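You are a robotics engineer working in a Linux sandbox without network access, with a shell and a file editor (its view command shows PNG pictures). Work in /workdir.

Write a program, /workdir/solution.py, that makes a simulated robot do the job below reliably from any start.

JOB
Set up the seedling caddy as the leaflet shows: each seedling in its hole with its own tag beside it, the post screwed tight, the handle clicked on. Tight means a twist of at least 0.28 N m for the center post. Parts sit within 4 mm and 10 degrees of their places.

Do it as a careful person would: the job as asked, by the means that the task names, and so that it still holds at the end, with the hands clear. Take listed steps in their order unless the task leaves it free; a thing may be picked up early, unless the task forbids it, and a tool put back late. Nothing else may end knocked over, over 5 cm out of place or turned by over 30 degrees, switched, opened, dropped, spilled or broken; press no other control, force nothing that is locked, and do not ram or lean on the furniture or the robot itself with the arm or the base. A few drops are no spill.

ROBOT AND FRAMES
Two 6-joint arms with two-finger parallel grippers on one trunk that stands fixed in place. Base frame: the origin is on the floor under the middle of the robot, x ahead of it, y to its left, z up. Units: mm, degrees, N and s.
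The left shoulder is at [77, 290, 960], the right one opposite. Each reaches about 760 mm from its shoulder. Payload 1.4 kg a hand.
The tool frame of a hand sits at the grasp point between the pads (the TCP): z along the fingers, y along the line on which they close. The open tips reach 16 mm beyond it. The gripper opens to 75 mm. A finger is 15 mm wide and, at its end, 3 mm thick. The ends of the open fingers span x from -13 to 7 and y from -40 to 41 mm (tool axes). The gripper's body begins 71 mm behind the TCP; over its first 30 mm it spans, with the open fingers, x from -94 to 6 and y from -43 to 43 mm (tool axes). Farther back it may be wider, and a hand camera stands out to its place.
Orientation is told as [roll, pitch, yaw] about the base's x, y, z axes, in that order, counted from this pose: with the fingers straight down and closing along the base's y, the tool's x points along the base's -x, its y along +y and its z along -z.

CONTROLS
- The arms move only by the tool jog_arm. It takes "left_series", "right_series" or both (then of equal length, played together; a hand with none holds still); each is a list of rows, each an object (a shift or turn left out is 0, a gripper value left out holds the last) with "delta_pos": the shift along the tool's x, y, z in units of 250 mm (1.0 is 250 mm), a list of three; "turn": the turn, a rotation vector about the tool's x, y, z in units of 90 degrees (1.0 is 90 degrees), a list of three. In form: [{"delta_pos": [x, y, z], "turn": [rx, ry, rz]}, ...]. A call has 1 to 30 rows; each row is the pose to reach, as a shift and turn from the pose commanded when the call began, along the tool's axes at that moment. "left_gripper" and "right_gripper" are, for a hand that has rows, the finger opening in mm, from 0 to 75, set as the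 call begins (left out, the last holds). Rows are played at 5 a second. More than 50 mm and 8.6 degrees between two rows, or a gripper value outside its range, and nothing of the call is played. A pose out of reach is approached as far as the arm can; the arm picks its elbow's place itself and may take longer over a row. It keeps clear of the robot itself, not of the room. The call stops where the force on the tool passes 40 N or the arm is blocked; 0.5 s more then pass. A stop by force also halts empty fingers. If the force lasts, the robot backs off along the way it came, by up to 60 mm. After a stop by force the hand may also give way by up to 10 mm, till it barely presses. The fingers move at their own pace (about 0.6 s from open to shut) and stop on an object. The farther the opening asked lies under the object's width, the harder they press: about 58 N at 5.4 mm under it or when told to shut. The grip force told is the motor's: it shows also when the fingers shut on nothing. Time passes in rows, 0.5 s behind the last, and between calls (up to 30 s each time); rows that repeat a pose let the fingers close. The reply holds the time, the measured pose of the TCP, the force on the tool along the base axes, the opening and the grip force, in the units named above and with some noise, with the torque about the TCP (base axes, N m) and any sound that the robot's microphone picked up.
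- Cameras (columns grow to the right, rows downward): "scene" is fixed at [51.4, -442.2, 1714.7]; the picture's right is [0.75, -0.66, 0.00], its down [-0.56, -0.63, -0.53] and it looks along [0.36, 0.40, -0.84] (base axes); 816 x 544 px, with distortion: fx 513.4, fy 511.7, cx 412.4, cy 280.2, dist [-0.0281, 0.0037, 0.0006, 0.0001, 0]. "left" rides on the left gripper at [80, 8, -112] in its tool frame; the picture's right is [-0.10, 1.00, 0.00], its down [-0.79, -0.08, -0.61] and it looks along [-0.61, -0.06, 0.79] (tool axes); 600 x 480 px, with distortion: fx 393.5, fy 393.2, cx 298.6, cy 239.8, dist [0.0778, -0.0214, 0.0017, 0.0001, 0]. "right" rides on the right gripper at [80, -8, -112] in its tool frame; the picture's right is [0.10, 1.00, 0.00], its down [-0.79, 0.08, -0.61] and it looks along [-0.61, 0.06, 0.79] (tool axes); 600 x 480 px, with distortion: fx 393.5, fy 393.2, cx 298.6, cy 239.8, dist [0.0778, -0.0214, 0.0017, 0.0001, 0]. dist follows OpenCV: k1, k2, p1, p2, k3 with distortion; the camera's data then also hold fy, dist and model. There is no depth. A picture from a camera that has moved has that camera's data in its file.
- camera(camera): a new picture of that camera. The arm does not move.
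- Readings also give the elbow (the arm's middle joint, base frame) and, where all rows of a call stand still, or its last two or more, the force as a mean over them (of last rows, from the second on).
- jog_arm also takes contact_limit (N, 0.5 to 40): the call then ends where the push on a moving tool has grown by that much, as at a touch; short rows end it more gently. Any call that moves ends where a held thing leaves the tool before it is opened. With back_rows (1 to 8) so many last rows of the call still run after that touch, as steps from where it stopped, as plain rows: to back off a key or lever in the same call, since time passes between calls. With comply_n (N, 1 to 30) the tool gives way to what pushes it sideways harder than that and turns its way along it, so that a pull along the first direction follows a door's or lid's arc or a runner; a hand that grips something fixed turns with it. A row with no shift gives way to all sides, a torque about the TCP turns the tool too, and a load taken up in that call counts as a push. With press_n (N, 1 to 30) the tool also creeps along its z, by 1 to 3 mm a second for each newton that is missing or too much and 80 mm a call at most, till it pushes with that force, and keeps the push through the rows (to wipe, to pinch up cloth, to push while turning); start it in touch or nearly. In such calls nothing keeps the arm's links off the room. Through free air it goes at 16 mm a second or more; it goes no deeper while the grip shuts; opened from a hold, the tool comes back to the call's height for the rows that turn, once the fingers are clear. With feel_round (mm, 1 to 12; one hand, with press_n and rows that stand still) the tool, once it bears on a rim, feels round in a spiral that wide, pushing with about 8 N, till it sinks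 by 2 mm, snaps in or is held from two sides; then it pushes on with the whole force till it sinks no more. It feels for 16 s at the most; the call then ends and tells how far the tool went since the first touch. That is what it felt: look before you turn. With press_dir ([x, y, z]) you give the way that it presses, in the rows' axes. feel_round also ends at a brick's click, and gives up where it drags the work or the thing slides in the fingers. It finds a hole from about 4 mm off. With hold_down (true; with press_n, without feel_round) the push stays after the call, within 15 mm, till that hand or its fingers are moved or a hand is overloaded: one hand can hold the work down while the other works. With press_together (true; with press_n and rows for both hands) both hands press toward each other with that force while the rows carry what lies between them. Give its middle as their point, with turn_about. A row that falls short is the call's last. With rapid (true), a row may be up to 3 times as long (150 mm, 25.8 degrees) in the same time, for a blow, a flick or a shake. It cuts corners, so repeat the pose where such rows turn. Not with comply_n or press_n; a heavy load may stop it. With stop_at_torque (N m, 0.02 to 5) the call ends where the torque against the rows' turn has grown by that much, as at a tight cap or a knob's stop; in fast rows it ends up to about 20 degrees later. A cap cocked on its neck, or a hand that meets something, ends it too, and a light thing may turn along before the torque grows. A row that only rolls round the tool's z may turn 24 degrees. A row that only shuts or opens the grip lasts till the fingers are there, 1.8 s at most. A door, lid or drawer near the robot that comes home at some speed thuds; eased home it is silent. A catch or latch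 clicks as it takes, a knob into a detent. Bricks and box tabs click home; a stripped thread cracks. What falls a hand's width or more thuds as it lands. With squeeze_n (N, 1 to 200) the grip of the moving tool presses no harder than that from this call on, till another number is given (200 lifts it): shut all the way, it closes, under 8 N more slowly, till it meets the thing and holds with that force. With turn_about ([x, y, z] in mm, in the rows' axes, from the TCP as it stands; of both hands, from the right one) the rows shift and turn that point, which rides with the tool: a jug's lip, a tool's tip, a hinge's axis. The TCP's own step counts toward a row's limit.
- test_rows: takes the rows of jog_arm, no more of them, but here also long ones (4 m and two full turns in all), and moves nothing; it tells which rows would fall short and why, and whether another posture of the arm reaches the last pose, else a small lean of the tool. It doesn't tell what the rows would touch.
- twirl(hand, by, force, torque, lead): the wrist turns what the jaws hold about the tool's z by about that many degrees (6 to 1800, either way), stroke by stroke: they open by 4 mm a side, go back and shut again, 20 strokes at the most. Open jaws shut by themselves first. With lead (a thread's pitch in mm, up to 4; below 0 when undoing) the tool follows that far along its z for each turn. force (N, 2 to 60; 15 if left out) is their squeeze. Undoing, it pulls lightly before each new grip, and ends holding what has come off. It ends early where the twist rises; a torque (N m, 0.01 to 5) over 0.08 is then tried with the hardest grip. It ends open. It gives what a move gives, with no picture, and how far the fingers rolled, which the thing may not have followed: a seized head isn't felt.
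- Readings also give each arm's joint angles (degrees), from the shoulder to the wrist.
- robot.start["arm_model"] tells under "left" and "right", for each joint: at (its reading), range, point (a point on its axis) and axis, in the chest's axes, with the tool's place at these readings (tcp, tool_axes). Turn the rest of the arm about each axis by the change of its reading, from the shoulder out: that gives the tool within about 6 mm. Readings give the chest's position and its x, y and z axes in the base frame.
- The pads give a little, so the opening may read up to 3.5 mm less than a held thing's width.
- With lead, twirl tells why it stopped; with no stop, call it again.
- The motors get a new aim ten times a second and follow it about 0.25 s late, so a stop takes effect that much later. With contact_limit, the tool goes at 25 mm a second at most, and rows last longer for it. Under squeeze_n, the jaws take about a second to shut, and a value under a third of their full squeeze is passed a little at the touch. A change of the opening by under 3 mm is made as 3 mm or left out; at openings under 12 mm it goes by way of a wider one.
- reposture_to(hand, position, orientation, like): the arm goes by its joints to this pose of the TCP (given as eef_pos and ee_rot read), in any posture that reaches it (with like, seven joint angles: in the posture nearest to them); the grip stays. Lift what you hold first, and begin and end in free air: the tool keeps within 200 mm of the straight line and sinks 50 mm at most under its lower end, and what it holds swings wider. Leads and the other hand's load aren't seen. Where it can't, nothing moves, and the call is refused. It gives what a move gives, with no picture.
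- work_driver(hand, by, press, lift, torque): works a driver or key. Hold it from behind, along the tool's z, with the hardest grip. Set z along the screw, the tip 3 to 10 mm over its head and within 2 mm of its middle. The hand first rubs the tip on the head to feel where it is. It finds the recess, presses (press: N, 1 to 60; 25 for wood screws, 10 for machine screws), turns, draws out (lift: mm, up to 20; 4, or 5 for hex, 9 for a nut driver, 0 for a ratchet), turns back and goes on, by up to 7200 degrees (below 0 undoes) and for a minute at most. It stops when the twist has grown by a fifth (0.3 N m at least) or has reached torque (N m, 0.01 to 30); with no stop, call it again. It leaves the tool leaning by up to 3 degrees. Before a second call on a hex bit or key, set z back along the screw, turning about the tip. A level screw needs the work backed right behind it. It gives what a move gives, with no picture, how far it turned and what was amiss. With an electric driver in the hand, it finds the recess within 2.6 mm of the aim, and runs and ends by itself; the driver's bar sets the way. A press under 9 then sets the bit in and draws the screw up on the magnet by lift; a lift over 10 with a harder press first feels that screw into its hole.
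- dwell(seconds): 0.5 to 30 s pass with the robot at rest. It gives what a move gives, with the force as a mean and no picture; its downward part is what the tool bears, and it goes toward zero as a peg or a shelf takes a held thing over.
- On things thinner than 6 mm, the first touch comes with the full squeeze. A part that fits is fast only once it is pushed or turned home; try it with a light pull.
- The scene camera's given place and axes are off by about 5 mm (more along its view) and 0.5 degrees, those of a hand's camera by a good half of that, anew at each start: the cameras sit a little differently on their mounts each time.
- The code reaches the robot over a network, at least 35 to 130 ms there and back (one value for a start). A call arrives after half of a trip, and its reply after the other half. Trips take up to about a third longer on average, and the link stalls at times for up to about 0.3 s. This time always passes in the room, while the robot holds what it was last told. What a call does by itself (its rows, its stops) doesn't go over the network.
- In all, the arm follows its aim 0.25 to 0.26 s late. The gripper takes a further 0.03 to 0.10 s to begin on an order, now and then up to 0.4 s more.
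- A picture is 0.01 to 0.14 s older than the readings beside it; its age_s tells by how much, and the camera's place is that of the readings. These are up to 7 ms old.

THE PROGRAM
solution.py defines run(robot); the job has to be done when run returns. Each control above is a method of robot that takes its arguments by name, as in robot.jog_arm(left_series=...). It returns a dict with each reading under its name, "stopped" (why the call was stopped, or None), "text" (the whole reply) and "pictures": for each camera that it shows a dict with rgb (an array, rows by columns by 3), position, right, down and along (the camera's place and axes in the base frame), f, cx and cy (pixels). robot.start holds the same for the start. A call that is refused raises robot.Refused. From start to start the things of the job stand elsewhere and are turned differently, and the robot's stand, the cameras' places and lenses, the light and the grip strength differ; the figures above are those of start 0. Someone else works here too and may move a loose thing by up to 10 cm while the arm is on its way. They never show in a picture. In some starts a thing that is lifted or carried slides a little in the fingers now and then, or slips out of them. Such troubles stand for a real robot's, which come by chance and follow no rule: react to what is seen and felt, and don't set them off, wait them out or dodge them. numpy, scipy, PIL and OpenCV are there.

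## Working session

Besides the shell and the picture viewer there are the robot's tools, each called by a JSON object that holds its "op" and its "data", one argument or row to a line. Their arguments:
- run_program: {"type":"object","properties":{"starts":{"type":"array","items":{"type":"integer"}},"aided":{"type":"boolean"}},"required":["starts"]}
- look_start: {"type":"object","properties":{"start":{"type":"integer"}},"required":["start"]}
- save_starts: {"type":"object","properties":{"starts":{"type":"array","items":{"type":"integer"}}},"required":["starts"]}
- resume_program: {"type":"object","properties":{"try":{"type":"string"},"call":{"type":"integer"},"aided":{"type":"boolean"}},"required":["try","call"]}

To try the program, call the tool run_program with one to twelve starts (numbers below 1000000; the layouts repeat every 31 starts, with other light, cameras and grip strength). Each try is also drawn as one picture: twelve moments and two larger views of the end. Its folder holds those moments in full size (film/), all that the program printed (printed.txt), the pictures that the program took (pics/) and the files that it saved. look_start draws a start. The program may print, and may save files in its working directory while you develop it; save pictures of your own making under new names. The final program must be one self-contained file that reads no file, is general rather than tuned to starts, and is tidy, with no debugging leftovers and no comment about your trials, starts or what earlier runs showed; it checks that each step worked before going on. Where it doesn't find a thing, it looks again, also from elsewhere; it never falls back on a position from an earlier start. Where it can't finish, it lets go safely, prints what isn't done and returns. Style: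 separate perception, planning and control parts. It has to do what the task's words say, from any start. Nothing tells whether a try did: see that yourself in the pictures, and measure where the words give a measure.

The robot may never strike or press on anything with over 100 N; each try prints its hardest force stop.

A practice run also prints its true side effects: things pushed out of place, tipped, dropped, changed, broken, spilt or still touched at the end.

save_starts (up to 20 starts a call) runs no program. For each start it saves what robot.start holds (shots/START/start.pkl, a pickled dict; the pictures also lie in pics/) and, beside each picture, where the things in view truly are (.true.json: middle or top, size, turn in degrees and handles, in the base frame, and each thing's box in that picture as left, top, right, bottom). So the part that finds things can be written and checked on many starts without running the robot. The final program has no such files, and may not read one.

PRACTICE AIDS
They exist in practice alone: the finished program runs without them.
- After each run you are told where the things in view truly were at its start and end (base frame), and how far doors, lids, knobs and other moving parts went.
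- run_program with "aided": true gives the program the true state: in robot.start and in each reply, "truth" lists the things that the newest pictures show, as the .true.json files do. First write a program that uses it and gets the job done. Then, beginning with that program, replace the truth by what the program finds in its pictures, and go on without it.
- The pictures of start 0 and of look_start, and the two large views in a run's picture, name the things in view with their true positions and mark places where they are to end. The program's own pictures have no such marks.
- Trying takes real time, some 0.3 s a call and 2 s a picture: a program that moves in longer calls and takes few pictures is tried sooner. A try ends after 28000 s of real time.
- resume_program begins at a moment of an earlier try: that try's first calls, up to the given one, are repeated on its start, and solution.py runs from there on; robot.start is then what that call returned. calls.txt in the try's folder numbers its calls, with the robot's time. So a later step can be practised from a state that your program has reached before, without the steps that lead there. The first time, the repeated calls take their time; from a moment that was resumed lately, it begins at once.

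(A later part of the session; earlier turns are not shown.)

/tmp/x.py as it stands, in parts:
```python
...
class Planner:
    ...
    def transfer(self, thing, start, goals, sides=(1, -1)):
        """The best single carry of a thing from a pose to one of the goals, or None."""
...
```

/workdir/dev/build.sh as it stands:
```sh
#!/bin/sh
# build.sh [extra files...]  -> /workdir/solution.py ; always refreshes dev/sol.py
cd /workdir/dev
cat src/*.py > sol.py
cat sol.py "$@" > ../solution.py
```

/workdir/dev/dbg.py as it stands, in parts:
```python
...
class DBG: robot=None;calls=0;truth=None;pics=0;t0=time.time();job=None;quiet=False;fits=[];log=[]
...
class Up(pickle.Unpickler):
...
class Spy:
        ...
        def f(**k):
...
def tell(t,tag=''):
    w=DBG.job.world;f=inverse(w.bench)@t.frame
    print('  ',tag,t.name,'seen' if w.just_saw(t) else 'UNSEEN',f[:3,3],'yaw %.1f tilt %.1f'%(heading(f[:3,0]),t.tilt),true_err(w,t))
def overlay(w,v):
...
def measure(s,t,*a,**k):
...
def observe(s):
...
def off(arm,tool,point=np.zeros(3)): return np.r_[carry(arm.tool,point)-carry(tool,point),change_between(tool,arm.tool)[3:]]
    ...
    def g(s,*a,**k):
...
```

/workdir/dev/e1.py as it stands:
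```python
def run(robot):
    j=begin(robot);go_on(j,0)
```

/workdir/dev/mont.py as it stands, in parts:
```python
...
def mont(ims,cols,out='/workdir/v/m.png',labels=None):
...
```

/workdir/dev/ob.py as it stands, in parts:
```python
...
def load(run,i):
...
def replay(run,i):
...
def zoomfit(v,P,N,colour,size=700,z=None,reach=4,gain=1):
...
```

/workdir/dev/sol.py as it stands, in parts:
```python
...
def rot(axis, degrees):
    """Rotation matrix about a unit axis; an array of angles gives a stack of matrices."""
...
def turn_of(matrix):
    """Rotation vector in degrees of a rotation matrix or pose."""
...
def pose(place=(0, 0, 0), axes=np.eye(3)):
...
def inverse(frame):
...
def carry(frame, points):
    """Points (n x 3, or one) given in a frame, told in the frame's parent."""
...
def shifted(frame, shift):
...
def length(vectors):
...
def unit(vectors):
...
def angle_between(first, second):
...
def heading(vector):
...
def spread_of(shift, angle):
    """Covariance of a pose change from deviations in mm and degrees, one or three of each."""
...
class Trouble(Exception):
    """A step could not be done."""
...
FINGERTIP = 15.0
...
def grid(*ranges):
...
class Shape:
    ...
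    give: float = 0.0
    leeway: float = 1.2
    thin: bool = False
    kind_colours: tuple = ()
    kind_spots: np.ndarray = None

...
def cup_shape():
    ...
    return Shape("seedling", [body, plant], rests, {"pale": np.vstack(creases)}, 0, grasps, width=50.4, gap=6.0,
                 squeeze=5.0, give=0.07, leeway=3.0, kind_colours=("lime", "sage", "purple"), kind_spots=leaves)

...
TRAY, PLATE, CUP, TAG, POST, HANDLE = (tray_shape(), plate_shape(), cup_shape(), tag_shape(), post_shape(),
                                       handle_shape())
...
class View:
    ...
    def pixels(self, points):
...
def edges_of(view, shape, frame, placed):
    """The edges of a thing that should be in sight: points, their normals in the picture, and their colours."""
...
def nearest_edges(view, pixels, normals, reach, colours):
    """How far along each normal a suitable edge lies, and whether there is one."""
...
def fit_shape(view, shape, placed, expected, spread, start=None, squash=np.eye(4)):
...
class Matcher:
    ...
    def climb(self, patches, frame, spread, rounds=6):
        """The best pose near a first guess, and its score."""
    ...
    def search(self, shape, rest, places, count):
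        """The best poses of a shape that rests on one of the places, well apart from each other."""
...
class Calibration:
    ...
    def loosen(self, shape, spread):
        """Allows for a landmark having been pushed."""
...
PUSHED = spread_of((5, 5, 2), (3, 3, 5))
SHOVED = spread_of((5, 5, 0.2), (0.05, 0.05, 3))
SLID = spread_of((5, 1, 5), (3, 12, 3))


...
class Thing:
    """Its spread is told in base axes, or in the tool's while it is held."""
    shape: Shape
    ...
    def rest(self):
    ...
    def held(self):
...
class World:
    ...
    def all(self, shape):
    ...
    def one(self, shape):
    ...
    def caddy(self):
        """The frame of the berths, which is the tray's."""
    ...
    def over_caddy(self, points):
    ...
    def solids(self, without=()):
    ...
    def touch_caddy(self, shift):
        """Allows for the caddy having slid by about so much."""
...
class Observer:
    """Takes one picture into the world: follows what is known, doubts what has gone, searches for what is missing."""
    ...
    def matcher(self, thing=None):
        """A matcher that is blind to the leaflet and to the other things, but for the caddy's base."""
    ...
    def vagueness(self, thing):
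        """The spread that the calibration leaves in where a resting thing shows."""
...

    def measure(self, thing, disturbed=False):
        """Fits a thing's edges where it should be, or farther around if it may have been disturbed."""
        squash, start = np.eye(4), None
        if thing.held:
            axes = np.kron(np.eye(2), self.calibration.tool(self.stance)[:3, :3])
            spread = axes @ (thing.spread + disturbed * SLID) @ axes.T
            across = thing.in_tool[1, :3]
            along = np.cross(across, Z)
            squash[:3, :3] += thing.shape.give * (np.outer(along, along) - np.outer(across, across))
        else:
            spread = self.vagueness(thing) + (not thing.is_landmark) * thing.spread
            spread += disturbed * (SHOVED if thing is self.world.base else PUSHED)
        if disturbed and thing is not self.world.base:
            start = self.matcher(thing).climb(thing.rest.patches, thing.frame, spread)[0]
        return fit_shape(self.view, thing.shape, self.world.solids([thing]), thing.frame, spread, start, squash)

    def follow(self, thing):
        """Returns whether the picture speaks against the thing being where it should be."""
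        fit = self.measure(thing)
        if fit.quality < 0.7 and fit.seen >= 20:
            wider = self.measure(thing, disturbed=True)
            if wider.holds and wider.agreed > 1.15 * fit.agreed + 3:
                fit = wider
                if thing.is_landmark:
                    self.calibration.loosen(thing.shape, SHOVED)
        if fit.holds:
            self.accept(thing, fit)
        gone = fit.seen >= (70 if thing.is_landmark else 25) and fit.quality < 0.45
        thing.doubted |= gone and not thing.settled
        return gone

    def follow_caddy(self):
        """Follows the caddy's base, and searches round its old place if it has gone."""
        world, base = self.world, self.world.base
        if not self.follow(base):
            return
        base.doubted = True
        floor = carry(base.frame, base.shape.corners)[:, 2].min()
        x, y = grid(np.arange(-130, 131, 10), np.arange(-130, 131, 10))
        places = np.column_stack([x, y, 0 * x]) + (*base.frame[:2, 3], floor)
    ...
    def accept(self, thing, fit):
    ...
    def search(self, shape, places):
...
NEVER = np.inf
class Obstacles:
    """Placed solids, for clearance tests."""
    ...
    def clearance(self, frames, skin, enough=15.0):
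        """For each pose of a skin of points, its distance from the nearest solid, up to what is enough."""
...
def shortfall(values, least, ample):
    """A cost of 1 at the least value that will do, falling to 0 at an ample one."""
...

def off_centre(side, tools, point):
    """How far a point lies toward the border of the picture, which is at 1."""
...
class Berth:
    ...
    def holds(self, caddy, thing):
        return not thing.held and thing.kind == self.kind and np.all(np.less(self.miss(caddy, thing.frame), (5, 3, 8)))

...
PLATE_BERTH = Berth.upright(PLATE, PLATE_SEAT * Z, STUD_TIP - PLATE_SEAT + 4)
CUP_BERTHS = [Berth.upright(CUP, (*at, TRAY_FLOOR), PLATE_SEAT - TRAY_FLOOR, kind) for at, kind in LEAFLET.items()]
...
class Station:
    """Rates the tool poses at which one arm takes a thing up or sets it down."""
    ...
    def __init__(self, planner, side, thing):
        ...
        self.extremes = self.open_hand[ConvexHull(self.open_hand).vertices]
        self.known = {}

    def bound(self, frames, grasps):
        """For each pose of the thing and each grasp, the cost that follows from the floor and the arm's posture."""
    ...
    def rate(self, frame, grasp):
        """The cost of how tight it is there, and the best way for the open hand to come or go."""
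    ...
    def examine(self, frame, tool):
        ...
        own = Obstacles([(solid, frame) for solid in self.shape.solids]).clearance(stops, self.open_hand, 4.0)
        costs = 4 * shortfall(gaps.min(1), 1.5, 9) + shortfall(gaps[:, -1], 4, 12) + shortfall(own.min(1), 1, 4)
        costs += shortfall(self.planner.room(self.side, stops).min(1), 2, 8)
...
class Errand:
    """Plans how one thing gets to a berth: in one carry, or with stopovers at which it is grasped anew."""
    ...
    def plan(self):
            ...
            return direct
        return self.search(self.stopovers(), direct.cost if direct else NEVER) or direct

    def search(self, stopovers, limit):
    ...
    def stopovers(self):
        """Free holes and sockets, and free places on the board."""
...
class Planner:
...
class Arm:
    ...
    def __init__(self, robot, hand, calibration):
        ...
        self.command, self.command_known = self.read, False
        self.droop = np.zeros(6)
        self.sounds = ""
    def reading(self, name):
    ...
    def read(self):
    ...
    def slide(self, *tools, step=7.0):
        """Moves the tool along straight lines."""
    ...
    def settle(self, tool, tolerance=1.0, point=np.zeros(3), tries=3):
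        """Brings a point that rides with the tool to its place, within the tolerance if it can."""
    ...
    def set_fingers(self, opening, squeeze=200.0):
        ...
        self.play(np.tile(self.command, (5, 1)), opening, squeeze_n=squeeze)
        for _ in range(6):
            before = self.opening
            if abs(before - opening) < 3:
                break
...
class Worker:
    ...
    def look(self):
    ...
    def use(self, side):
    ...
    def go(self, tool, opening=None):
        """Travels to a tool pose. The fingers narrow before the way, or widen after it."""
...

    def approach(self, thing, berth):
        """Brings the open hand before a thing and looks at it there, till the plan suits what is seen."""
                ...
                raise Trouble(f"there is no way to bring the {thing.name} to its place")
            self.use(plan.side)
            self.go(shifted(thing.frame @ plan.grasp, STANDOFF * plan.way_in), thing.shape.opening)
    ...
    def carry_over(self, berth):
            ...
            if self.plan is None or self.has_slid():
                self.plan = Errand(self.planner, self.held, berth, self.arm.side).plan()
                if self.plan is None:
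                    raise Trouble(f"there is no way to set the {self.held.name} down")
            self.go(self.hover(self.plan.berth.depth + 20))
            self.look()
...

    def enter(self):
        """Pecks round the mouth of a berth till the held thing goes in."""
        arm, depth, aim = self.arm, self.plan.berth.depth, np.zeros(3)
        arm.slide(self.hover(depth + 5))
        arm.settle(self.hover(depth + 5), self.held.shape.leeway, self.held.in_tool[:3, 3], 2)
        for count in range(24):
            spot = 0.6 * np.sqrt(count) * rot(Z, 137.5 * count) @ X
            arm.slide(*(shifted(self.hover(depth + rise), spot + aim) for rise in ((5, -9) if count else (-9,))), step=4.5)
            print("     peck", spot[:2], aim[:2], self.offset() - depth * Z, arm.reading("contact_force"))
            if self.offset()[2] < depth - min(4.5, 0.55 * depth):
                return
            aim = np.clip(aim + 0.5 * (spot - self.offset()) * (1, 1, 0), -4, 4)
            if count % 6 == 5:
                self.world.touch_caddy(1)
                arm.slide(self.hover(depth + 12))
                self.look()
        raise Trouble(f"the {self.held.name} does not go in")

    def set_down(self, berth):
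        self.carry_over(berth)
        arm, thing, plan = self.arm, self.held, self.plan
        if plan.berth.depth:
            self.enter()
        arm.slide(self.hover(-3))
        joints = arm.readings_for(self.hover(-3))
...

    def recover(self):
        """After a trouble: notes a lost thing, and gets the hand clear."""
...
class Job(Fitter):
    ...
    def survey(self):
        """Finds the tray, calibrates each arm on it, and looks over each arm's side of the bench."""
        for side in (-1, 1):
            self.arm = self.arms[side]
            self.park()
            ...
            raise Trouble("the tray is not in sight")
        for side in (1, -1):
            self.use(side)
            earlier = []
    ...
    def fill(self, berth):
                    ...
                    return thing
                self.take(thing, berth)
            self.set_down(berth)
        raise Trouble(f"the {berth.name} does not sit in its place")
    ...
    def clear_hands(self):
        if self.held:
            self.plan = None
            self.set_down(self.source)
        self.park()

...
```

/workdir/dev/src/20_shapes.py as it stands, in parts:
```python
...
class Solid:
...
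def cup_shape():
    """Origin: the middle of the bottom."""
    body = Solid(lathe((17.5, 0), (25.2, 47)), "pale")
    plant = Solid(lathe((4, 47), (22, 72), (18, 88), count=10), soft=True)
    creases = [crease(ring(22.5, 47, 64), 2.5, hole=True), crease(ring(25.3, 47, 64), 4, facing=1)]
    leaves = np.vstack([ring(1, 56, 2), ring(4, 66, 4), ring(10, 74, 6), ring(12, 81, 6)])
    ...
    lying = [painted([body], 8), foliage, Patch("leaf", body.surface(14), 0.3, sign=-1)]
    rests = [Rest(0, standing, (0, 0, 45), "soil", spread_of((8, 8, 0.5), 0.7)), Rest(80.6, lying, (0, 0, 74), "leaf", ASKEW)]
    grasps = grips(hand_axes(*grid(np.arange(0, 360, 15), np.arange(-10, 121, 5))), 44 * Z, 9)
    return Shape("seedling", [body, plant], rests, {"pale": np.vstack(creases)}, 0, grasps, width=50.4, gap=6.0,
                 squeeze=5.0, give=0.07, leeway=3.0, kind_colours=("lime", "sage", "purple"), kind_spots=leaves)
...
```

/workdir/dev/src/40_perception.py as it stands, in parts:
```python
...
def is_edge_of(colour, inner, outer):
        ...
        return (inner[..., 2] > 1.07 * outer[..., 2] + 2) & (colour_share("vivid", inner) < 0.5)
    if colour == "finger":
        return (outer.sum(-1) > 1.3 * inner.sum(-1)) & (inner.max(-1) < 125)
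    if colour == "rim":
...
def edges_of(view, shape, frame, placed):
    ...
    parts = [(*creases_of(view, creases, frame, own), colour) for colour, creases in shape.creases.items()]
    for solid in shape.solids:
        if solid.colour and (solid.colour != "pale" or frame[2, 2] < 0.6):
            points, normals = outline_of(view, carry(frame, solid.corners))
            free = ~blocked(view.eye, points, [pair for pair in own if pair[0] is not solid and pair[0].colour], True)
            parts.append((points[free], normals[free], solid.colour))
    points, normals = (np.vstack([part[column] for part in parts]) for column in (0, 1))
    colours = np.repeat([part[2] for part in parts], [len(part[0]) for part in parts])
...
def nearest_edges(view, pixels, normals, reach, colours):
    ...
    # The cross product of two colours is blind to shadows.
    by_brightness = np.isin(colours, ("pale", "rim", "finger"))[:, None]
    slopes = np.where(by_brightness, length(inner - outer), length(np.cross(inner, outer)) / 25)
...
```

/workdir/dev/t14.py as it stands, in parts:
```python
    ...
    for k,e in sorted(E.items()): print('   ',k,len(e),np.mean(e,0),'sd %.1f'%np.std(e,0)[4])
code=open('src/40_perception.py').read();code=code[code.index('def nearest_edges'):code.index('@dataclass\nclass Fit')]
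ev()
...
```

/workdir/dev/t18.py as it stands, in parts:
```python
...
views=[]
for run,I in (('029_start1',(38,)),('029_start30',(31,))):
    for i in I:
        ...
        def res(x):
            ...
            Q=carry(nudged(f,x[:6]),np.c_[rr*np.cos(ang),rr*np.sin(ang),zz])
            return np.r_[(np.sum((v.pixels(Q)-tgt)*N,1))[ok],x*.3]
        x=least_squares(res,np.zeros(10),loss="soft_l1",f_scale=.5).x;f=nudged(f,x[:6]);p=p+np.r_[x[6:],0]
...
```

View /workdir/v/m.png

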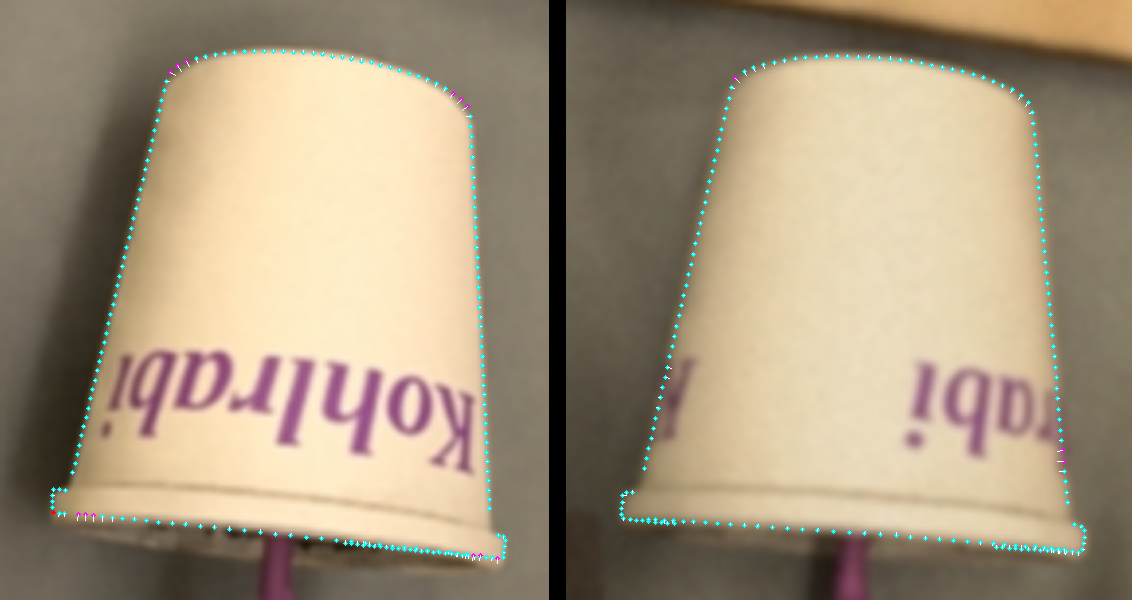

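```bash
cd /workdir/dev; sed -i 's/return np.r_\[(np.sum((v.pixels(Q)-tgt)\*N,1))\[ok\],x\*.3\]/return np.r_[(np.sum((v.pixels(Q)-tgt)*N,1))[ok],x*.3,np.full(30,angle_between(nudged(f,x[:6])[:3,2],Z)-80)]/' t18.py; python3 t18.py
cat > t20.py <<'E'
from ob import *
R={0:[],1:[]};E=[]
for run,n in (('029_start4',60),('029_start30',30),('029_start1',36),('029_start2',16)):
  for i in range(6,n):
    w,v,o=replay(run,i)
    for t in w.all(CUP):
        if t.held or t.tilt>10 or t.last_seen!=w.pictures: continue
        d=length(t.middle-v.eye)
        if d>330: continue
        z0=750+4*bool(w.over_caddy(t.middle))
        top=carry(t.frame,47*Z);ray=top-v.eye;top2=top+ray*(z0+47-top[2])/ray[2];f=pose(top2-47*Z)
        P,N,C=edges_of(v,CUP,f,w.solids([t]))
        if len(P)<50: continue
        u=v.pixels(P);off,ok=nearest_edges(v,u,N,np.full(len(u),3.),C)
        q=P-top2;r=length(q[:,:2]);out=r>24;rad=unit(q*(1,1,0))
        s=np.column_stack([np.sum((v.pixels(P+.1*a)-u)*N,1)*10 for a in (X,Y,rad)])
        A=np.c_[s[:,:2],s[:,2]*~out,s[:,2]*out][ok];x=np.linalg.lstsq(A,off[ok],rcond=None)[0]
        if (out&ok).sum()>8: E.append((d,x[2],x[3],top[2]-z0-47,angle_between(-ray,Z),run[-2:]=='t4'))
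E=np.array(E)
for lo,hi in((0,200),(200,260),(260,330)):
    k=(E[:,0]>lo)&(E[:,0]<=hi);print(lo,k.sum(),np.median(E[k],0),E[k].std(0))
E
python3 t20.py
```

```text
[16.73 23.78 44.   47.27 25.3 ] 0.8418367346938775 0.19768039964404513 tilt 79.98160472116274 lip centre z 26.493349392370533 bottom 18.57797149925966
[16.5  23.71 44.3  47.45 25.3 ] 0.8938547486033519 0.43555568564384767 tilt 80.12002073402945 lip centre z 26.69977717260599 bottom 18.892665802502165
0 17 [195.79   0.42   0.47   1.76  49.78   1.  ] [ 2.22  0.12  0.08  0.59 13.6   0.48]
200 28 [234.88   0.4    0.5    2.22  45.71   1.  ] [19.42  0.16  0.14  0.65 13.93  0.41]
260 29 [288.67   0.33   0.48   1.95  50.16   1.  ] [14.42  0.13  0.12  0.61 12.9   0.48]
```

```bash
cd /workdir/dev; cp -r src src_v2; python3 - <<'E'
import re
def sub(f,a,b):
    s=open('src/'+f).read();assert s.count(a)==1,(f,a,s.count(a));open('src/'+f,'w').write(s.replace(a,b))
sub('20_shapes.py','''    body = Solid(lathe((17.5, 0), (25.2, 47)), "pale")
''','''    body, lip = Solid(lathe((16.9, 0), (23.9, 44)), "pale"), Solid(lathe((25.5, 44), (25.5, 47)), "pale")
''')
sub('20_shapes.py','ring(22.5, 47, 64), 2.5, hole=True), crease(ring(25.3, 47, 64)','ring(22.9, 47, 64), 2.5, hole=True), crease(ring(25.75, 47, 64)')
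sub('20_shapes.py','Rest(80.6, lying, (0, 0, 74), "leaf", ASKEW)','Rest(80, lying, (0, 0, 74), "leaf", ASKEW)')
sub('20_shapes.py','[body, plant], rests','[body, lip, plant], rests')
sub('40_perception.py','''    for solid in shape.solids:
        if solid.colour and (solid.colour != "pale" or frame[2, 2] < 0.6):
            points, normals = outline_of(view, carry(frame, solid.corners))
            free = ~blocked(view.eye, points, [pair for pair in own if pair[0] is not solid and pair[0].colour], True)
            parts.append((points[free], normals[free], solid.colour))
''','''    from_above = angle_between(view.eye - carry(frame, shape.centre), Z) < 60
    for solid in shape.solids:
        shaded = solid.colour == "pale" and frame[2, 2] > 0.6
        if solid.colour and not (shaded and from_above):
            points, normals = outline_of(view, carry(frame, solid.corners))
            free = ~blocked(view.eye, points, [pair for pair in own if pair[0] is not solid and pair[0].colour], True)
            parts.append((points[free], normals[free], "shaded" if shaded else solid.colour))
''')
sub('40_perception.py','''    if colour == "finger":
''','''    if colour == "shaded":
        return length(inner - outer) > 0.08 * length(inner) + 3
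    if colour == "finger":
''')
sub('40_perception.py','("pale", "rim", "finger"))','("pale", "shaded", "rim", "finger"))')
E
./build.sh dbg.py e1.py
cat > t17.py <<'E'
from ob import *
ims=[]
for run,I in (('029_start1',(38,39,40,41)),('029_start30',(31,32,33,34,35))):
  prev=None
  for i in I:
    w,pic,st=load(run,i);v=View(pic);o=Observer(w,v,st)
    t=[t for t in w.all(CUP) if t.tilt>30 or t.held][0]
    if t.held and prev is not None: t.in_tool=prev
    o.observe()
    if t.held: prev=t.in_tool
    T=min([x for x in DBG.truth if 'kohlrabi seed' in x['name']],key=lambda x:length(x['centre']-t.middle));b={'029_start1':514,'029_start30':464}[run]
    print(run,i,t.last_seen==w.pictures,carry(inverse(w.bench)@t.frame,44*Z),'tilt %.1f'%t.tilt,'true',np.array(T['centre'])-(b,80,750),T['tilt'],[(f.agreed,f.seen) for x,f in DBG.fits if x is t])
    sq=np.eye(4)
    if t.held:
        across=t.in_tool[1,:3];along=np.cross(across,Z);sq[:3,:3]+=CUP.give*(np.outer(along,along)-np.outer(across,across))
    ims.append(zoomfit(v,*edges_of(v,CUP,t.frame@sq,w.solids([t])),size=420))
mont(ims,5)
E
python3 t17.py
```

```text
029_start1 38 True [  61.41 -502.71   15.07] tilt 79.5 true [  63. -502.   14.] 80 [(90, 105)]
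029_start1 39 True [  61.8  -490.06   25.75] tilt 80.4 true [  61. -491.   27.] 81 [(104, 113)]
029_start1 40 True [ 35.89 -82.29  83.65] tilt 2.9 true [ 33. -83.  84.] 4 [(102, 115)]
029_start1 41 False [ 37.2  -84.44  73.87] tilt 3.1 true [ 32. -83.  75.] 17 [(68, 116), (33, 137)]
029_start30 31 True [  40.25 -485.68   11.31] tilt 82.3 true [  41. -483.   13.] 80 [(81, 87)]
029_start30 32 True [  42.06 -485.93   39.02] tilt 83.0 true [  41. -483.   47.] 80 [(73, 98)]
029_start30 33 True [ 37.62 -88.49  96.84] tilt 1.8 true [ 34. -88.  96.] 3 [(67, 102), (38, 101)]
029_start30 34 False [ 37.35 -91.22  83.54] tilt 1.4 true [ 33. -93.  85.] 19 [(35, 97), (36, 117)]
029_start30 35 False [ 37.23 -90.26  83.3 ] tilt 1.2 true [ 33. -93.  85.] 26 [(39, 96), (41, 110)]
```

View /workdir/v/m.png

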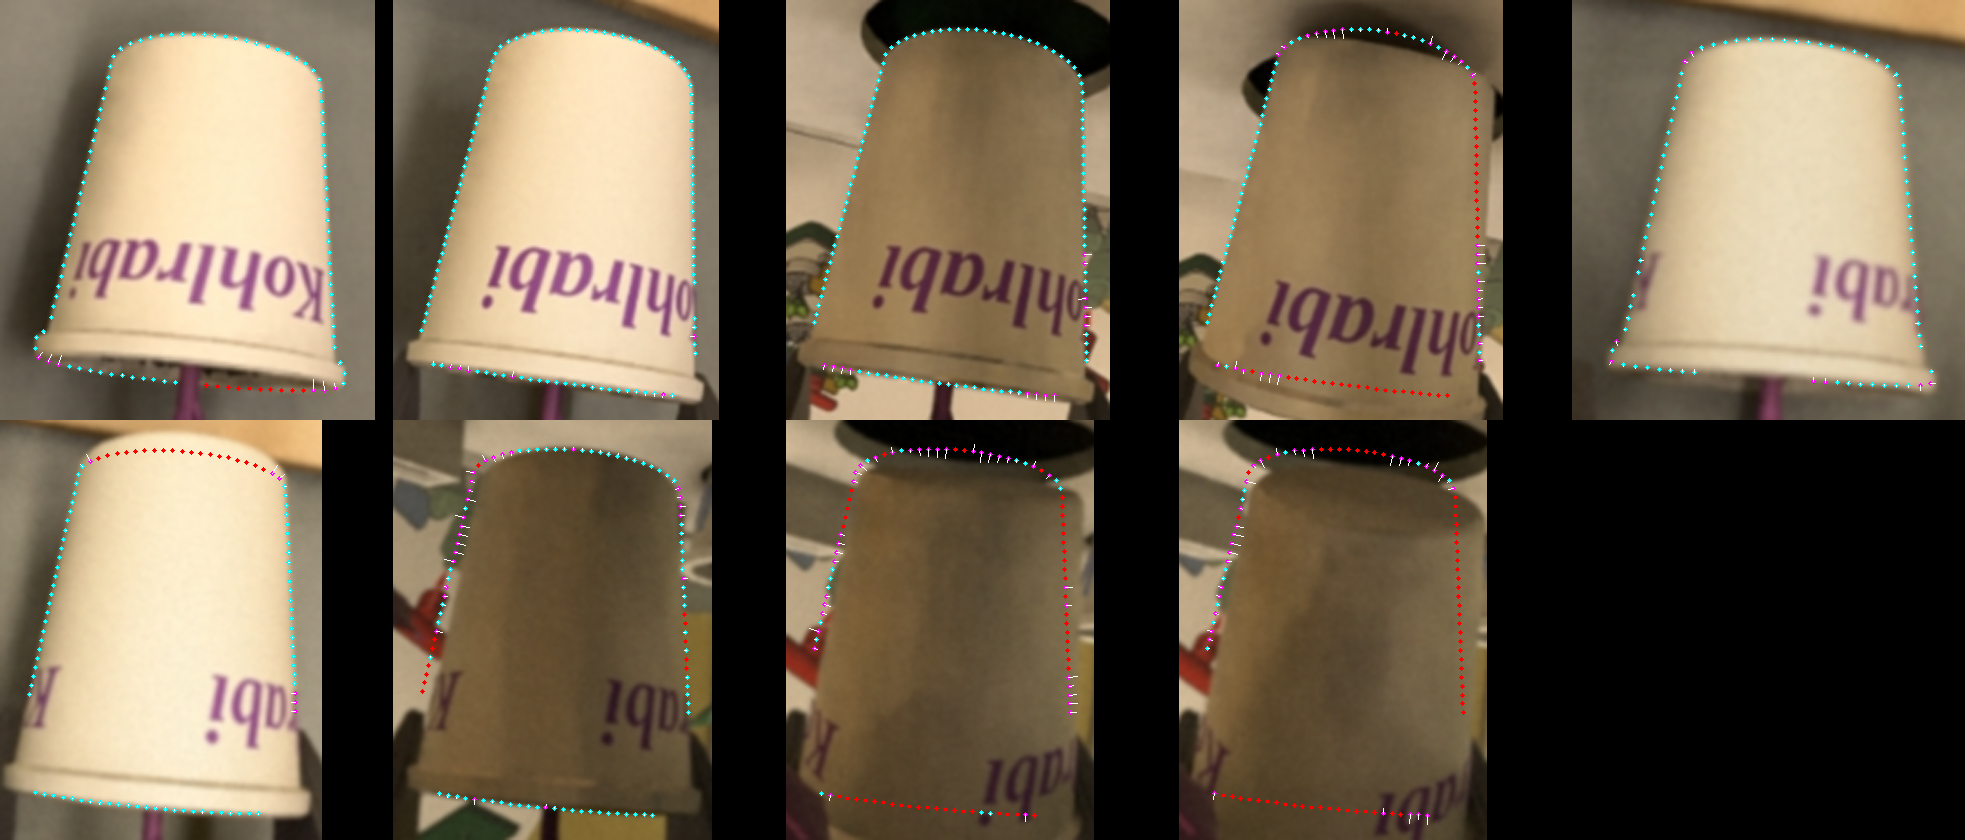

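```bash
cd /workdir/dev; cat > t21.py <<'E'
from ob import *
import glob
for run in ('029_start4','029_start30','029_start1','029_start2'):
    L={1:[],-1:[]}
    for f in sorted(glob.glob('/workdir/runs/%s/obs_*.pkl'%run)):
        w,pic,st,_=Up(open(f,'rb')).load();L[st.side].append(np.r_[st.read-st.command,st.read[1]])
    for s in L:
        A=np.array(L[s]);print(run,s,len(A),'p10',np.percentile(A[:,:6],10,axis=0),'p90',np.percentile(A[:,:6],90,axis=0))
    A=np.array(L[1]+L[-1]);print('   j2 lag by lift',[(lo,np.percentile(A[(A[:,6]>lo)&(A[:,6]<=lo+20),1],[10,90]).round(1).tolist()) for lo in(-20,0,20,40,60) if ((A[:,6]>lo)&(A[:,6]<=lo+20)).sum()>2])
E
python3 t21.py
```

```text
029_start4 1 57 p10 [-0.33 -0.95 -0.77 -0.86 -0.46 -0.56] p90 [0.24 1.27 0.83 0.85 0.44 0.48]
029_start4 -1 52 p10 [-0.16 -1.13 -0.36 -0.77 -0.51 -0.54] p90 [0.17 1.15 1.12 0.55 0.33 0.35]
   j2 lag by lift [(-20, [-0.6, 0.4]), (0, [-0.8, 0.9]), (20, [-1.0, 1.2]), (40, [-1.3, 1.5])]
029_start30 1 11 p10 [-0.39 -0.84 -0.45 -0.82 -0.69 -0.7 ] p90 [0.23 1.33 0.67 0.76 0.65 0.12]
029_start30 -1 26 p10 [-0.24 -0.96 -0.47 -0.99 -0.46 -0.38] p90 [0.2  1.17 1.11 0.72 0.57 0.57]
   j2 lag by lift [(-20, [0.4, 0.6]), (0, [-0.5, 0.7]), (20, [-0.9, 1.2]), (40, [-1.0, 1.4]), (60, [-0.9, 0.6])]
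029_start1 1 21 p10 [-0.24 -1.01 -0.17 -0.91 -0.61 -0.38] p90 [0.07 1.6  1.12 0.74 0.43 0.37]
029_start1 -1 24 p10 [-0.31 -0.91 -0.58 -0.52 -0.47 -0.56] p90 [0.1  1.44 0.88 0.77 0.41 0.47]
   j2 lag by lift [(20, [-0.9, 1.3]), (40, [-1.0, 1.6]), (60, [0.1, 1.9])]
029_start2 1 32 p10 [-0.31 -0.87 -0.59 -0.66 -0.41 -0.32] p90 [0.08 1.11 1.2  0.93 0.25 0.5 ]
029_start2 -1 9 p10 [-0.2  -1.08 -0.59 -0.96 -0.54 -0.75] p90 [0.19 0.91 1.2  0.63 0.61 0.38]
   j2 lag by lift [(0, [-0.6, 0.9]), (20, [-1.0, 1.1]), (40, [-1.0, 1.1]), (60, [-0.5, 0.5])]
```

```bash
cd /workdir/dev; grep -v "None {'stops so far'" ../runs/029_start2/printed.txt | sed "s/'stops so far': [^}]*//" | tail -n +135 | grep -v "^   .* true " | cut -c1-190 | tail -32;  ls ../runs/029_start2/obs_* | tail -1
```

```text
     peck [-2.31  1.61] [-0.92 -0.38] [-3.4   2.33  0.35] [-4.6, 2.0, 2.1]
     peck [ 0.62 -2.81] [-0.37 -0.74] [ 2.66 -1.86  0.95] [7.3, -2.6, 5.7]
 pic 38 c203 L 0.2s 16 SeSeSePl | pl:177/201 
Trouble: the plate does not go in
 pic 39 c207 L 0.1s 16 SePl | pl:177/201 
     peck [0. 0.] [0. 0.] [0.2  0.98 0.83] [6.2, -2.1, 3.8]
     peck [-0.44  0.41] [-0.1  -0.49] [0.84 1.42 0.86] [5.9, -2.3, 5.2]
     peck [ 0.07 -0.85] [-0.74 -1.  ] [ 0.02 -0.03  0.53] [-5.7, 3.4, 1.5]
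     peck [0.63 0.82] [-0.72 -1.4 ] [ 2.86 -1.01  0.66] [7.2, -3.3, 6.7]
     peck [-1.18 -0.21] [-1.83 -0.48] [-0.63  0.41  0.91] [7.6, -3.1, 5.8]
     peck [ 1.13 -0.72] [-2.1  -0.79] [-0.44  0.22  0.88] [5.1, -2.2, 5.0]
 pic 40 c218 L 0.1s 16 SeSePl | pl:178/201 
     peck [-0.38  1.42] [-1.32 -1.27] [-2.08  2.09  1.01] [6.8, -2.2, 5.8]
     peck [-0.73 -1.41] [-0.47 -1.6 ] [ 0.33 -1.01  0.85] [-6.9, 3.0, 0.0]
     peck [1.59 0.58] [-1.  -1.8] [ 1.14 -1.17  1.17] [7.0, -2.8, 4.6]
     peck [-1.66  0.69] [-0.77 -0.92] [-3.29 -0.63  0.9 ] [4.7, -2.9, 5.1]
   ! 223 stopped in row 8 (left hand): the force on the tool passed its limit at 40 N (the readings are from after the stop); the commanded pose is now the measured one {}
Trouble: the left arm stopped: stopped in row 8 (left hand): the force on the tool passed its limit at 40 N (the readings are from after the stop); the commanded pose is now the measured one
 pic 41 c227 L 0.2s 16 SeSeSePl | pl:175/201 
Trouble: there is no way to set the plate down
Trouble: there is no way to set the plate down
Trouble: there is no way to set the plate down
FAILED lay the plate on the tray
Trouble: there is no way to set the plate down
Trouble: there is no way to set the plate down
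Trouble: there is no way to set the plate down
Trouble: there is no way to set the plate down
Trouble: there is no way to set the plate down
Trouble: there is no way to set the plate down
Trouble: there is no way to set the plate down
Trouble: there is no way to set the plate down
END t=489 real 721
../runs/029_start2/obs_041.pkl
```

```bash
cd /workdir/dev; cat > t22.py <<'E'
from ob import *
for i in (40,41):
    w,v,o=replay('029_start2',i);p=w.one(PLATE)
    print(p.in_tool[:3,3],turn_of(p.in_tool),p.tilt,p.frame[:3,3],o.stance.opening,[(x['name'],x['yaw'],x['tilt'],x['centre']) for x in DBG.truth if 'plate' in x['name'] or 'tray' in x['name']])
    pl=Planner(w);st=Station(pl,1,p);g=inverse(p.in_tool);f=w.caddy@PLATE_BERTH.poses
    print(st.bound(f,g[None]),[st.rate(x,g) for x in f],[Obstacles([(s,x) for s in PLATE.solids]).clearance(x@g,st.open_hand) for x in f],carry(g,FINGERTIP*Z))
E
python3 t22.py
```

```text
[ 1.98  0.04 17.37] [ -49.71 -156.27    6.86] 0.16307228405396718 [556.92  80.37 824.64] 23.0 [('cup plate', -90.0, 0, [563.0, 85.0, 828.0]), ('green drip tray', -90.0, 0, [568.0, 78.0, 780.0])]
[[1.64]
 [ inf]] [(np.float64(inf), array([-0.23,  0.16,  0.96])), (np.float64(inf), array([ 0.24, -0.16,  0.96]))] [array(0.9), array(0.9)] [ 0.97 -0.75  2.83]
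[ 1.94  0.02 17.37] [ -49.63 -156.45    6.78] 0.9629516131993275 [562.37  75.74 831.3 ] 23.0 [('cup plate', -90.0, 1, [567.0, 82.0, 834.0]), ('green drip tray', -90.0, 0, [568.0, 78.0, 780.0])]
[[1.81]
 [ inf]] [(np.float64(inf), array([-0.23,  0.16,  0.96])), (np.float64(inf), array([ 0.23, -0.16,  0.96]))] [array(0.91), array(0.91)] [ 0.95 -0.72  2.83]
```

```bash
cd /workdir/dev; cat > ed.py <<'E'
def sub(f,a,b):
    import glob
    f=glob.glob('/workdir/dev/src/%s*'%f)[0]
    s=open(f).read();assert s.count(a)==1,(f,a,s.count(a));open(f,'w').write(s.replace(a,b))
def between(f,a,b,new):
    import glob
    f=glob.glob('/workdir/dev/src/%s*'%f)[0]
    s=open(f).read();assert s.count(a)==1,(f,a,s.count(a));i=s.index(a);j=s.index(b,i+1) if b else len(s);open(f,'w').write(s[:i]+new+s[j:])
E
python3 - <<'E'
from ed import *
between('47','    def measure(self','    def follow_caddy','''    def measure(self, thing, disturbed=False):
        """Fits a thing's edges where it should be, or farther around if it may have been disturbed."""
        squash, starts = np.eye(4), [None]
        if thing.held:
            tool = self.calibration.tool(self.stance)
            lever = np.eye(6)
            lever[:3, 3:] = np.radians(np.cross(np.eye(3), thing.in_tool[:3, 3] - PINCH)).T
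            lever = np.kron(np.eye(2), tool[:3, :3]) @ lever
            spread = lever @ (thing.spread + disturbed * SLID) @ lever.T
            across = thing.in_tool[1, :3]
            along = np.cross(across, Z)
            squash[:3, :3] += thing.shape.give * (np.outer(along, along) - np.outer(across, across))
            if disturbed:
                starts = list(tool @ pose(PINCH, rot(Y, np.arange(-30, 31, 10))) @ pose(-PINCH) @ thing.in_tool)
        else:
            spread = self.vagueness(thing) + (not thing.is_landmark) * thing.spread
            spread += disturbed * (SHOVED if thing is self.world.base else PUSHED)
        if disturbed and thing is not self.world.base:
            starts.append(self.matcher(thing).climb(thing.rest.patches, thing.frame, spread)[0])
        placed = self.world.solids([thing])
        return max((fit_shape(self.view, thing.shape, placed, thing.frame, spread, start, squash) for start in starts),
                   key=lambda fit: fit.agreed * fit.quality)

    def follow(self, thing):
        """Returns whether the picture speaks against the thing being where it should be."""
        fit = self.measure(thing)
        if fit.quality < (0.8 if thing.held else 0.7) and fit.seen >= (90 if thing.is_landmark else 20):
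            wider = self.measure(thing, disturbed=True)
            if wider.holds and wider.agreed > 1.15 * fit.agreed + 3:
                fit = wider
                if thing.is_landmark:
                    self.calibration.loosen(thing.shape, SHOVED)
        if fit.holds:
            self.accept(thing, fit)
        gone = fit.seen >= (70 if thing.is_landmark else 25) and fit.quality < 0.45
        thing.doubted |= gone and not thing.settled
        return gone

''')
sub('47','''SLID = spread_of((5, 1, 5), (3, 12, 3))
''','''SLID = spread_of((5, 1, 5), (3, 15, 3))
PINCH = 8 * Z
''')
sub('47','''"""Its spread is told in base axes, or in the tool's while it is held."""''','''"""Its spread is told in base axes, or about the pinch in the tool's axes while it is held."""''')
sub('50','''        self.known = {}
''','''        self.least_gap = -5 if thing.held else 1
        self.known = {}
''')
sub('50','shortfall(own.min(1), 1, 4)','shortfall(own.min(1), self.least_gap, 4)')
sub('50','''        return self.search(self.stopovers(), direct.cost if direct else NEVER) or direct
''','''        return self.search(self.stopovers(), direct.cost if direct else NEVER) or direct
''')
sub('50','''def off_centre(''','''def likeliest_spot(misses, leeway):
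    """Where a hole most likely lies, after pecks that missed it at these offsets from where it was seen."""
    spots = np.column_stack(grid(np.linspace(-4, 4, 33), np.linspace(-4, 4, 33), [0])) * leeway
    chances = (1 + (length(spots) / (2 * leeway)) ** 2) ** -2
    for miss in misses:
        chances *= 1 - 0.9 * np.exp(-(length((spots - miss)[:, :2]) / leeway) ** 2)
    return spots[chances.argmax()]


def off_centre(''')
sub('60','self.droop = np.zeros(6)','self.droop = np.array([0, -0.2, -0.25, 0, 0, 0])')
between('60','    def enter(self):','    def set_down','''    def enter(self):
        """Pecks round the mouth of a berth till the held thing goes in."""
        arm, shape, depth = self.arm, self.held.shape, self.plan.berth.depth
        arm.slide(self.hover(depth + 5))
        arm.settle(self.hover(depth + 5), shape.leeway, self.held.in_tool[:3, 3], 2)
        misses, aim = [], np.zeros(3)
        for count in range(1, 25):
            arm.slide(shifted(self.hover(depth - 9), aim), step=4.5)
            print("     peck", aim[:2], self.offset() - depth * Z, arm.reading("contact_force"))
            if self.offset()[2] < depth - min(4.5, 0.55 * depth):
                return
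            misses.append(self.offset())
            up = shifted(self.hover(depth + 11), aim)
            aim = aim + 0.7 * (likeliest_spot(misses, shape.leeway) - misses[-1]) * (1, 1, 0)
            aim = np.clip(aim, -5 * shape.leeway, 5 * shape.leeway)
            arm.slide(up, shifted(self.hover(depth + 11), aim))
            if count % shape.pecks_per_look == 0:
                self.world.touch_caddy(0.5)
                self.look()
                if self.has_slid():
                    raise Trouble(f"the {self.held.name} has slid in the fingers")
        raise Trouble(f"the {self.held.name} does not go in")

''')
sub('20','''    leeway: float = 1.2
''','''    leeway: float = 1.2
    pecks_per_look: int = 3
''')
sub('20','give=0.07, leeway=3.0,','give=0.07, leeway=3.0, pecks_per_look=1,')
sub('60','''    def recover(self):''','''    def lay_aside(self):
        """Sets the held thing down wherever that is easiest."""
        thing, side = self.held, self.arm.side
        berths = [self.source, *Errand(self.planner, thing, self.source, side).stopovers()]
        plans = [Errand(self.planner, thing, berth, side).search([], NEVER) for berth in berths]
        self.plan = min(filter(None, plans), key=lambda plan: plan.cost, default=None)
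        self.set_down(self.plan.berth if self.plan else self.source)

    def recover(self):''')
between('60','    def approach(self','            self.use(plan.side)','''    def transfer(self, thing, berth):
        plan = Errand(self.planner, thing, berth, self.arm.side).plan()
        if plan is None:
            raise Trouble(f"there is no way to bring the {thing.name} to its place")
        return plan

    def preview(self, thing, berth):
        """Looks at a berth from where the hand will be, for a thing that will hide it."""
        plan = self.transfer(thing, berth)
        self.use(plan.side)
        self.go(shifted(self.world.caddy @ plan.goal @ plan.grasp, (berth.depth + 25) * Z), 75)
        self.look()

    def approach(self, thing, berth):
        """Brings the open hand before a thing and looks at it there, till the plan suits what is seen."""
        for _ in range(4):
            plan, planned = self.transfer(thing, berth), inverse(self.world.bench) @ thing.frame
''')
sub('60','''                self.plan = Errand(self.planner, self.held, berth, self.arm.side).plan()
                if self.plan is None:
                    raise Trouble(f"there is no way to set the {self.held.name} down")
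''','''                self.plan = None
                self.plan = self.transfer(self.held, berth)
''')
sub('70','''        for _ in range(6):
            self.take_stock()
''','''        if self.held and (self.plan is None or berth is PLATE_BERTH):
            self.lay_aside()
        for _ in range(6):
            self.take_stock()
''')
sub('70','''                self.take(thing, berth)
''','''                if berth is PLATE_BERTH and not self.world.over_caddy(thing.middle):
                    self.preview(thing, berth)
                self.take(thing, berth)
''')
sub('70','''            self.plan = None
            self.set_down(self.source)
''','''            self.lay_aside()
''')
sub('70','''        for side in (1, -1):
            self.use(side)''','''        for side in (-1, 1):
            self.use(side)''')
sub('70','''        for side in (-1, 1):
            self.arm = self.arms[side]''','''        for side in (1, -1):
            self.arm = self.arms[side]''')
sub('50','(5, 3, 8)))','(5, 4, 8)))')
E
grep -n "def holds" -A2 src/50*; sed -n 1,60p t7.py
```

```text
110:    def holds(self, caddy, thing):
111-        return not thing.held and thing.kind == self.kind and np.all(np.less(self.miss(caddy, thing.frame), (5, 4, 8)))
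112-
from t6 import *
def show(w,p,start):
    a=angle_between((start@p.grasp)[:3,2],-Z);g=w.caddy@p.goal@p.grasp;b=angle_between(g[:3,2],-Z)
    return '%s%.1f(%d,%d)'%('LR'[p.side<0],p.cost,a,b)
def do(w,t,berth):
    out=[]
    for i in range(3):
        p=Errand(Planner(w),t,berth).plan()
        if p is None: out.append('NONE');break
        out.append(show(w,p,t.frame));t.frame=w.caddy@p.goal
        if p.berth is berth: break
    t.frame=w.caddy@berth.poses[0];t.settled=True
    return '>'.join(out)
def fillall(w,group,out):
    for b in group:
        c=[t for t in w.all(b.shape) if t.kind==b.kind and not t.settled]
        if not c: out.append('?');continue
        twin=[o for o in group if o.kind==b.kind and o is not b]
        t=(max if not twin or b.poses[0,1,3]>twin[0].poses[0,1,3] else min)(c,key=lambda t:t.frame[1,3])
        out.append(do(w,t,b))
    out.append('|')
def drag(w,t,shift,out):
    p=Errand(Planner(w),t,Berth(t.shape,(inverse(w.caddy)@shifted(t.frame,shift))[None])).plan()
    out.append('drag '+(show(w,p,t.frame) if p else 'NONE'));w.move_caddy(pose(shift))
if __name__=='__main__':
  for k in map(int,sys.argv[1:]) if sys.argv[1:] else range(31):
    t0=time.time();w=truth_world(k);out=[]
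    fillall(w,[PLATE_BERTH],out);w.cover()
    pull=45*(w.caddy[0,3]>530)
    if pull: drag(w,w.base,-pull*X,out)
    for group in (CUP_BERTHS,TAG_BERTHS,[POST_LOOSE]): fillall(w,group,out)
    side,run=Planner(w).sweep(w.one(POST));out.append('sweep %s %d tilt %d'%('LR'[side<0],6*len(run)-6,angle_between(run[0,:3,2],-Z)))
    drag(w,w.one(POST),(pull or 6)*X,out)
    fillall(w,[HANDLE_LOOSE],out)
    side,tool=Planner(w).push(carry(w.one(HANDLE).frame,HANDLE_TOP*Z),[w.one(HANDLE)]);out.append('push %s %d'%('LR'[side<0],angle_between(tool[:3,2],-Z)))
    print(k,LAY[k]['tray'],' '.join(out),'%.0fs'%(time.time()-t0),flush=True)
```

```bash
cd /workdir/dev; sed -i 's/(5, 4, 8)))/(5, 3, 7)))/' src/50*; ./build.sh dbg.py e1.py; python3 t7.py 1 24 | cut -c1-400; python3 - <<'E'
exec(open('ob.py').read())
# offline: the lying cup on the plate, and lay_aside planning
for run,i in (('029_start30',37),('029_start1',45),('029_start1',43)):
    w,v,o=replay(run,i)
    for t in w.all(CUP):
        if t.tilt>30:
            print(run,carry(inverse(w.bench)@t.frame,44*Z),t.tilt,heading(t.frame[:3,2]),t.doubted,[(x['centre'],x['tilt']) for x in DBG.truth if 'kohlrabi seed' in x['name']])
            p=Errand(Planner(w),t,CUP_BERTHS[2]).plan();print(p and (p.cost,p.side))
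w,v,o=replay('029_start2',41);t=w.one(PLATE);pl=Planner(w)
print(Errand(pl,t,PLATE_BERTH,1).plan().cost,len(Errand(pl,t,PLATE_BERTH,1).stopovers()))
E
```

```text
1 (514, 80) L0.4(19,19) | R5.0(50,50) R1.6(39,39) R3.9(34,59) R1.6(39,39) R0.7(24,24) R0.3(14,14) | L0.7(24,24) R4.1(9,9)>L1.0(34,34) R2.8(39,39) L0.5(24,24) R0.5(24,24) R0.1(9,9) | L1.8(27,59) | sweep L 150 tilt 29 drag L0.3(19,19) L4.0(18,85) | push L 29 2s
24 (564, 80) L0.5(24,24) | drag L0.5(24,24) R4.0(50,50) R1.6(39,39) R8.1(29,29)>R3.5(40,50) R1.6(39,39) R0.8(24,24) R0.3(14,14) | L0.7(29,29) R4.1(9,9)>L1.0(34,34) R3.9(39,39) L1.0(34,34) R0.5(24,24) R0.1(9,9) | L1.9(21,65) | sweep L 144 tilt 29 drag L0.7(29,29) L3.3(21,75) | push L 34 4s
2.649783437370665 2
```

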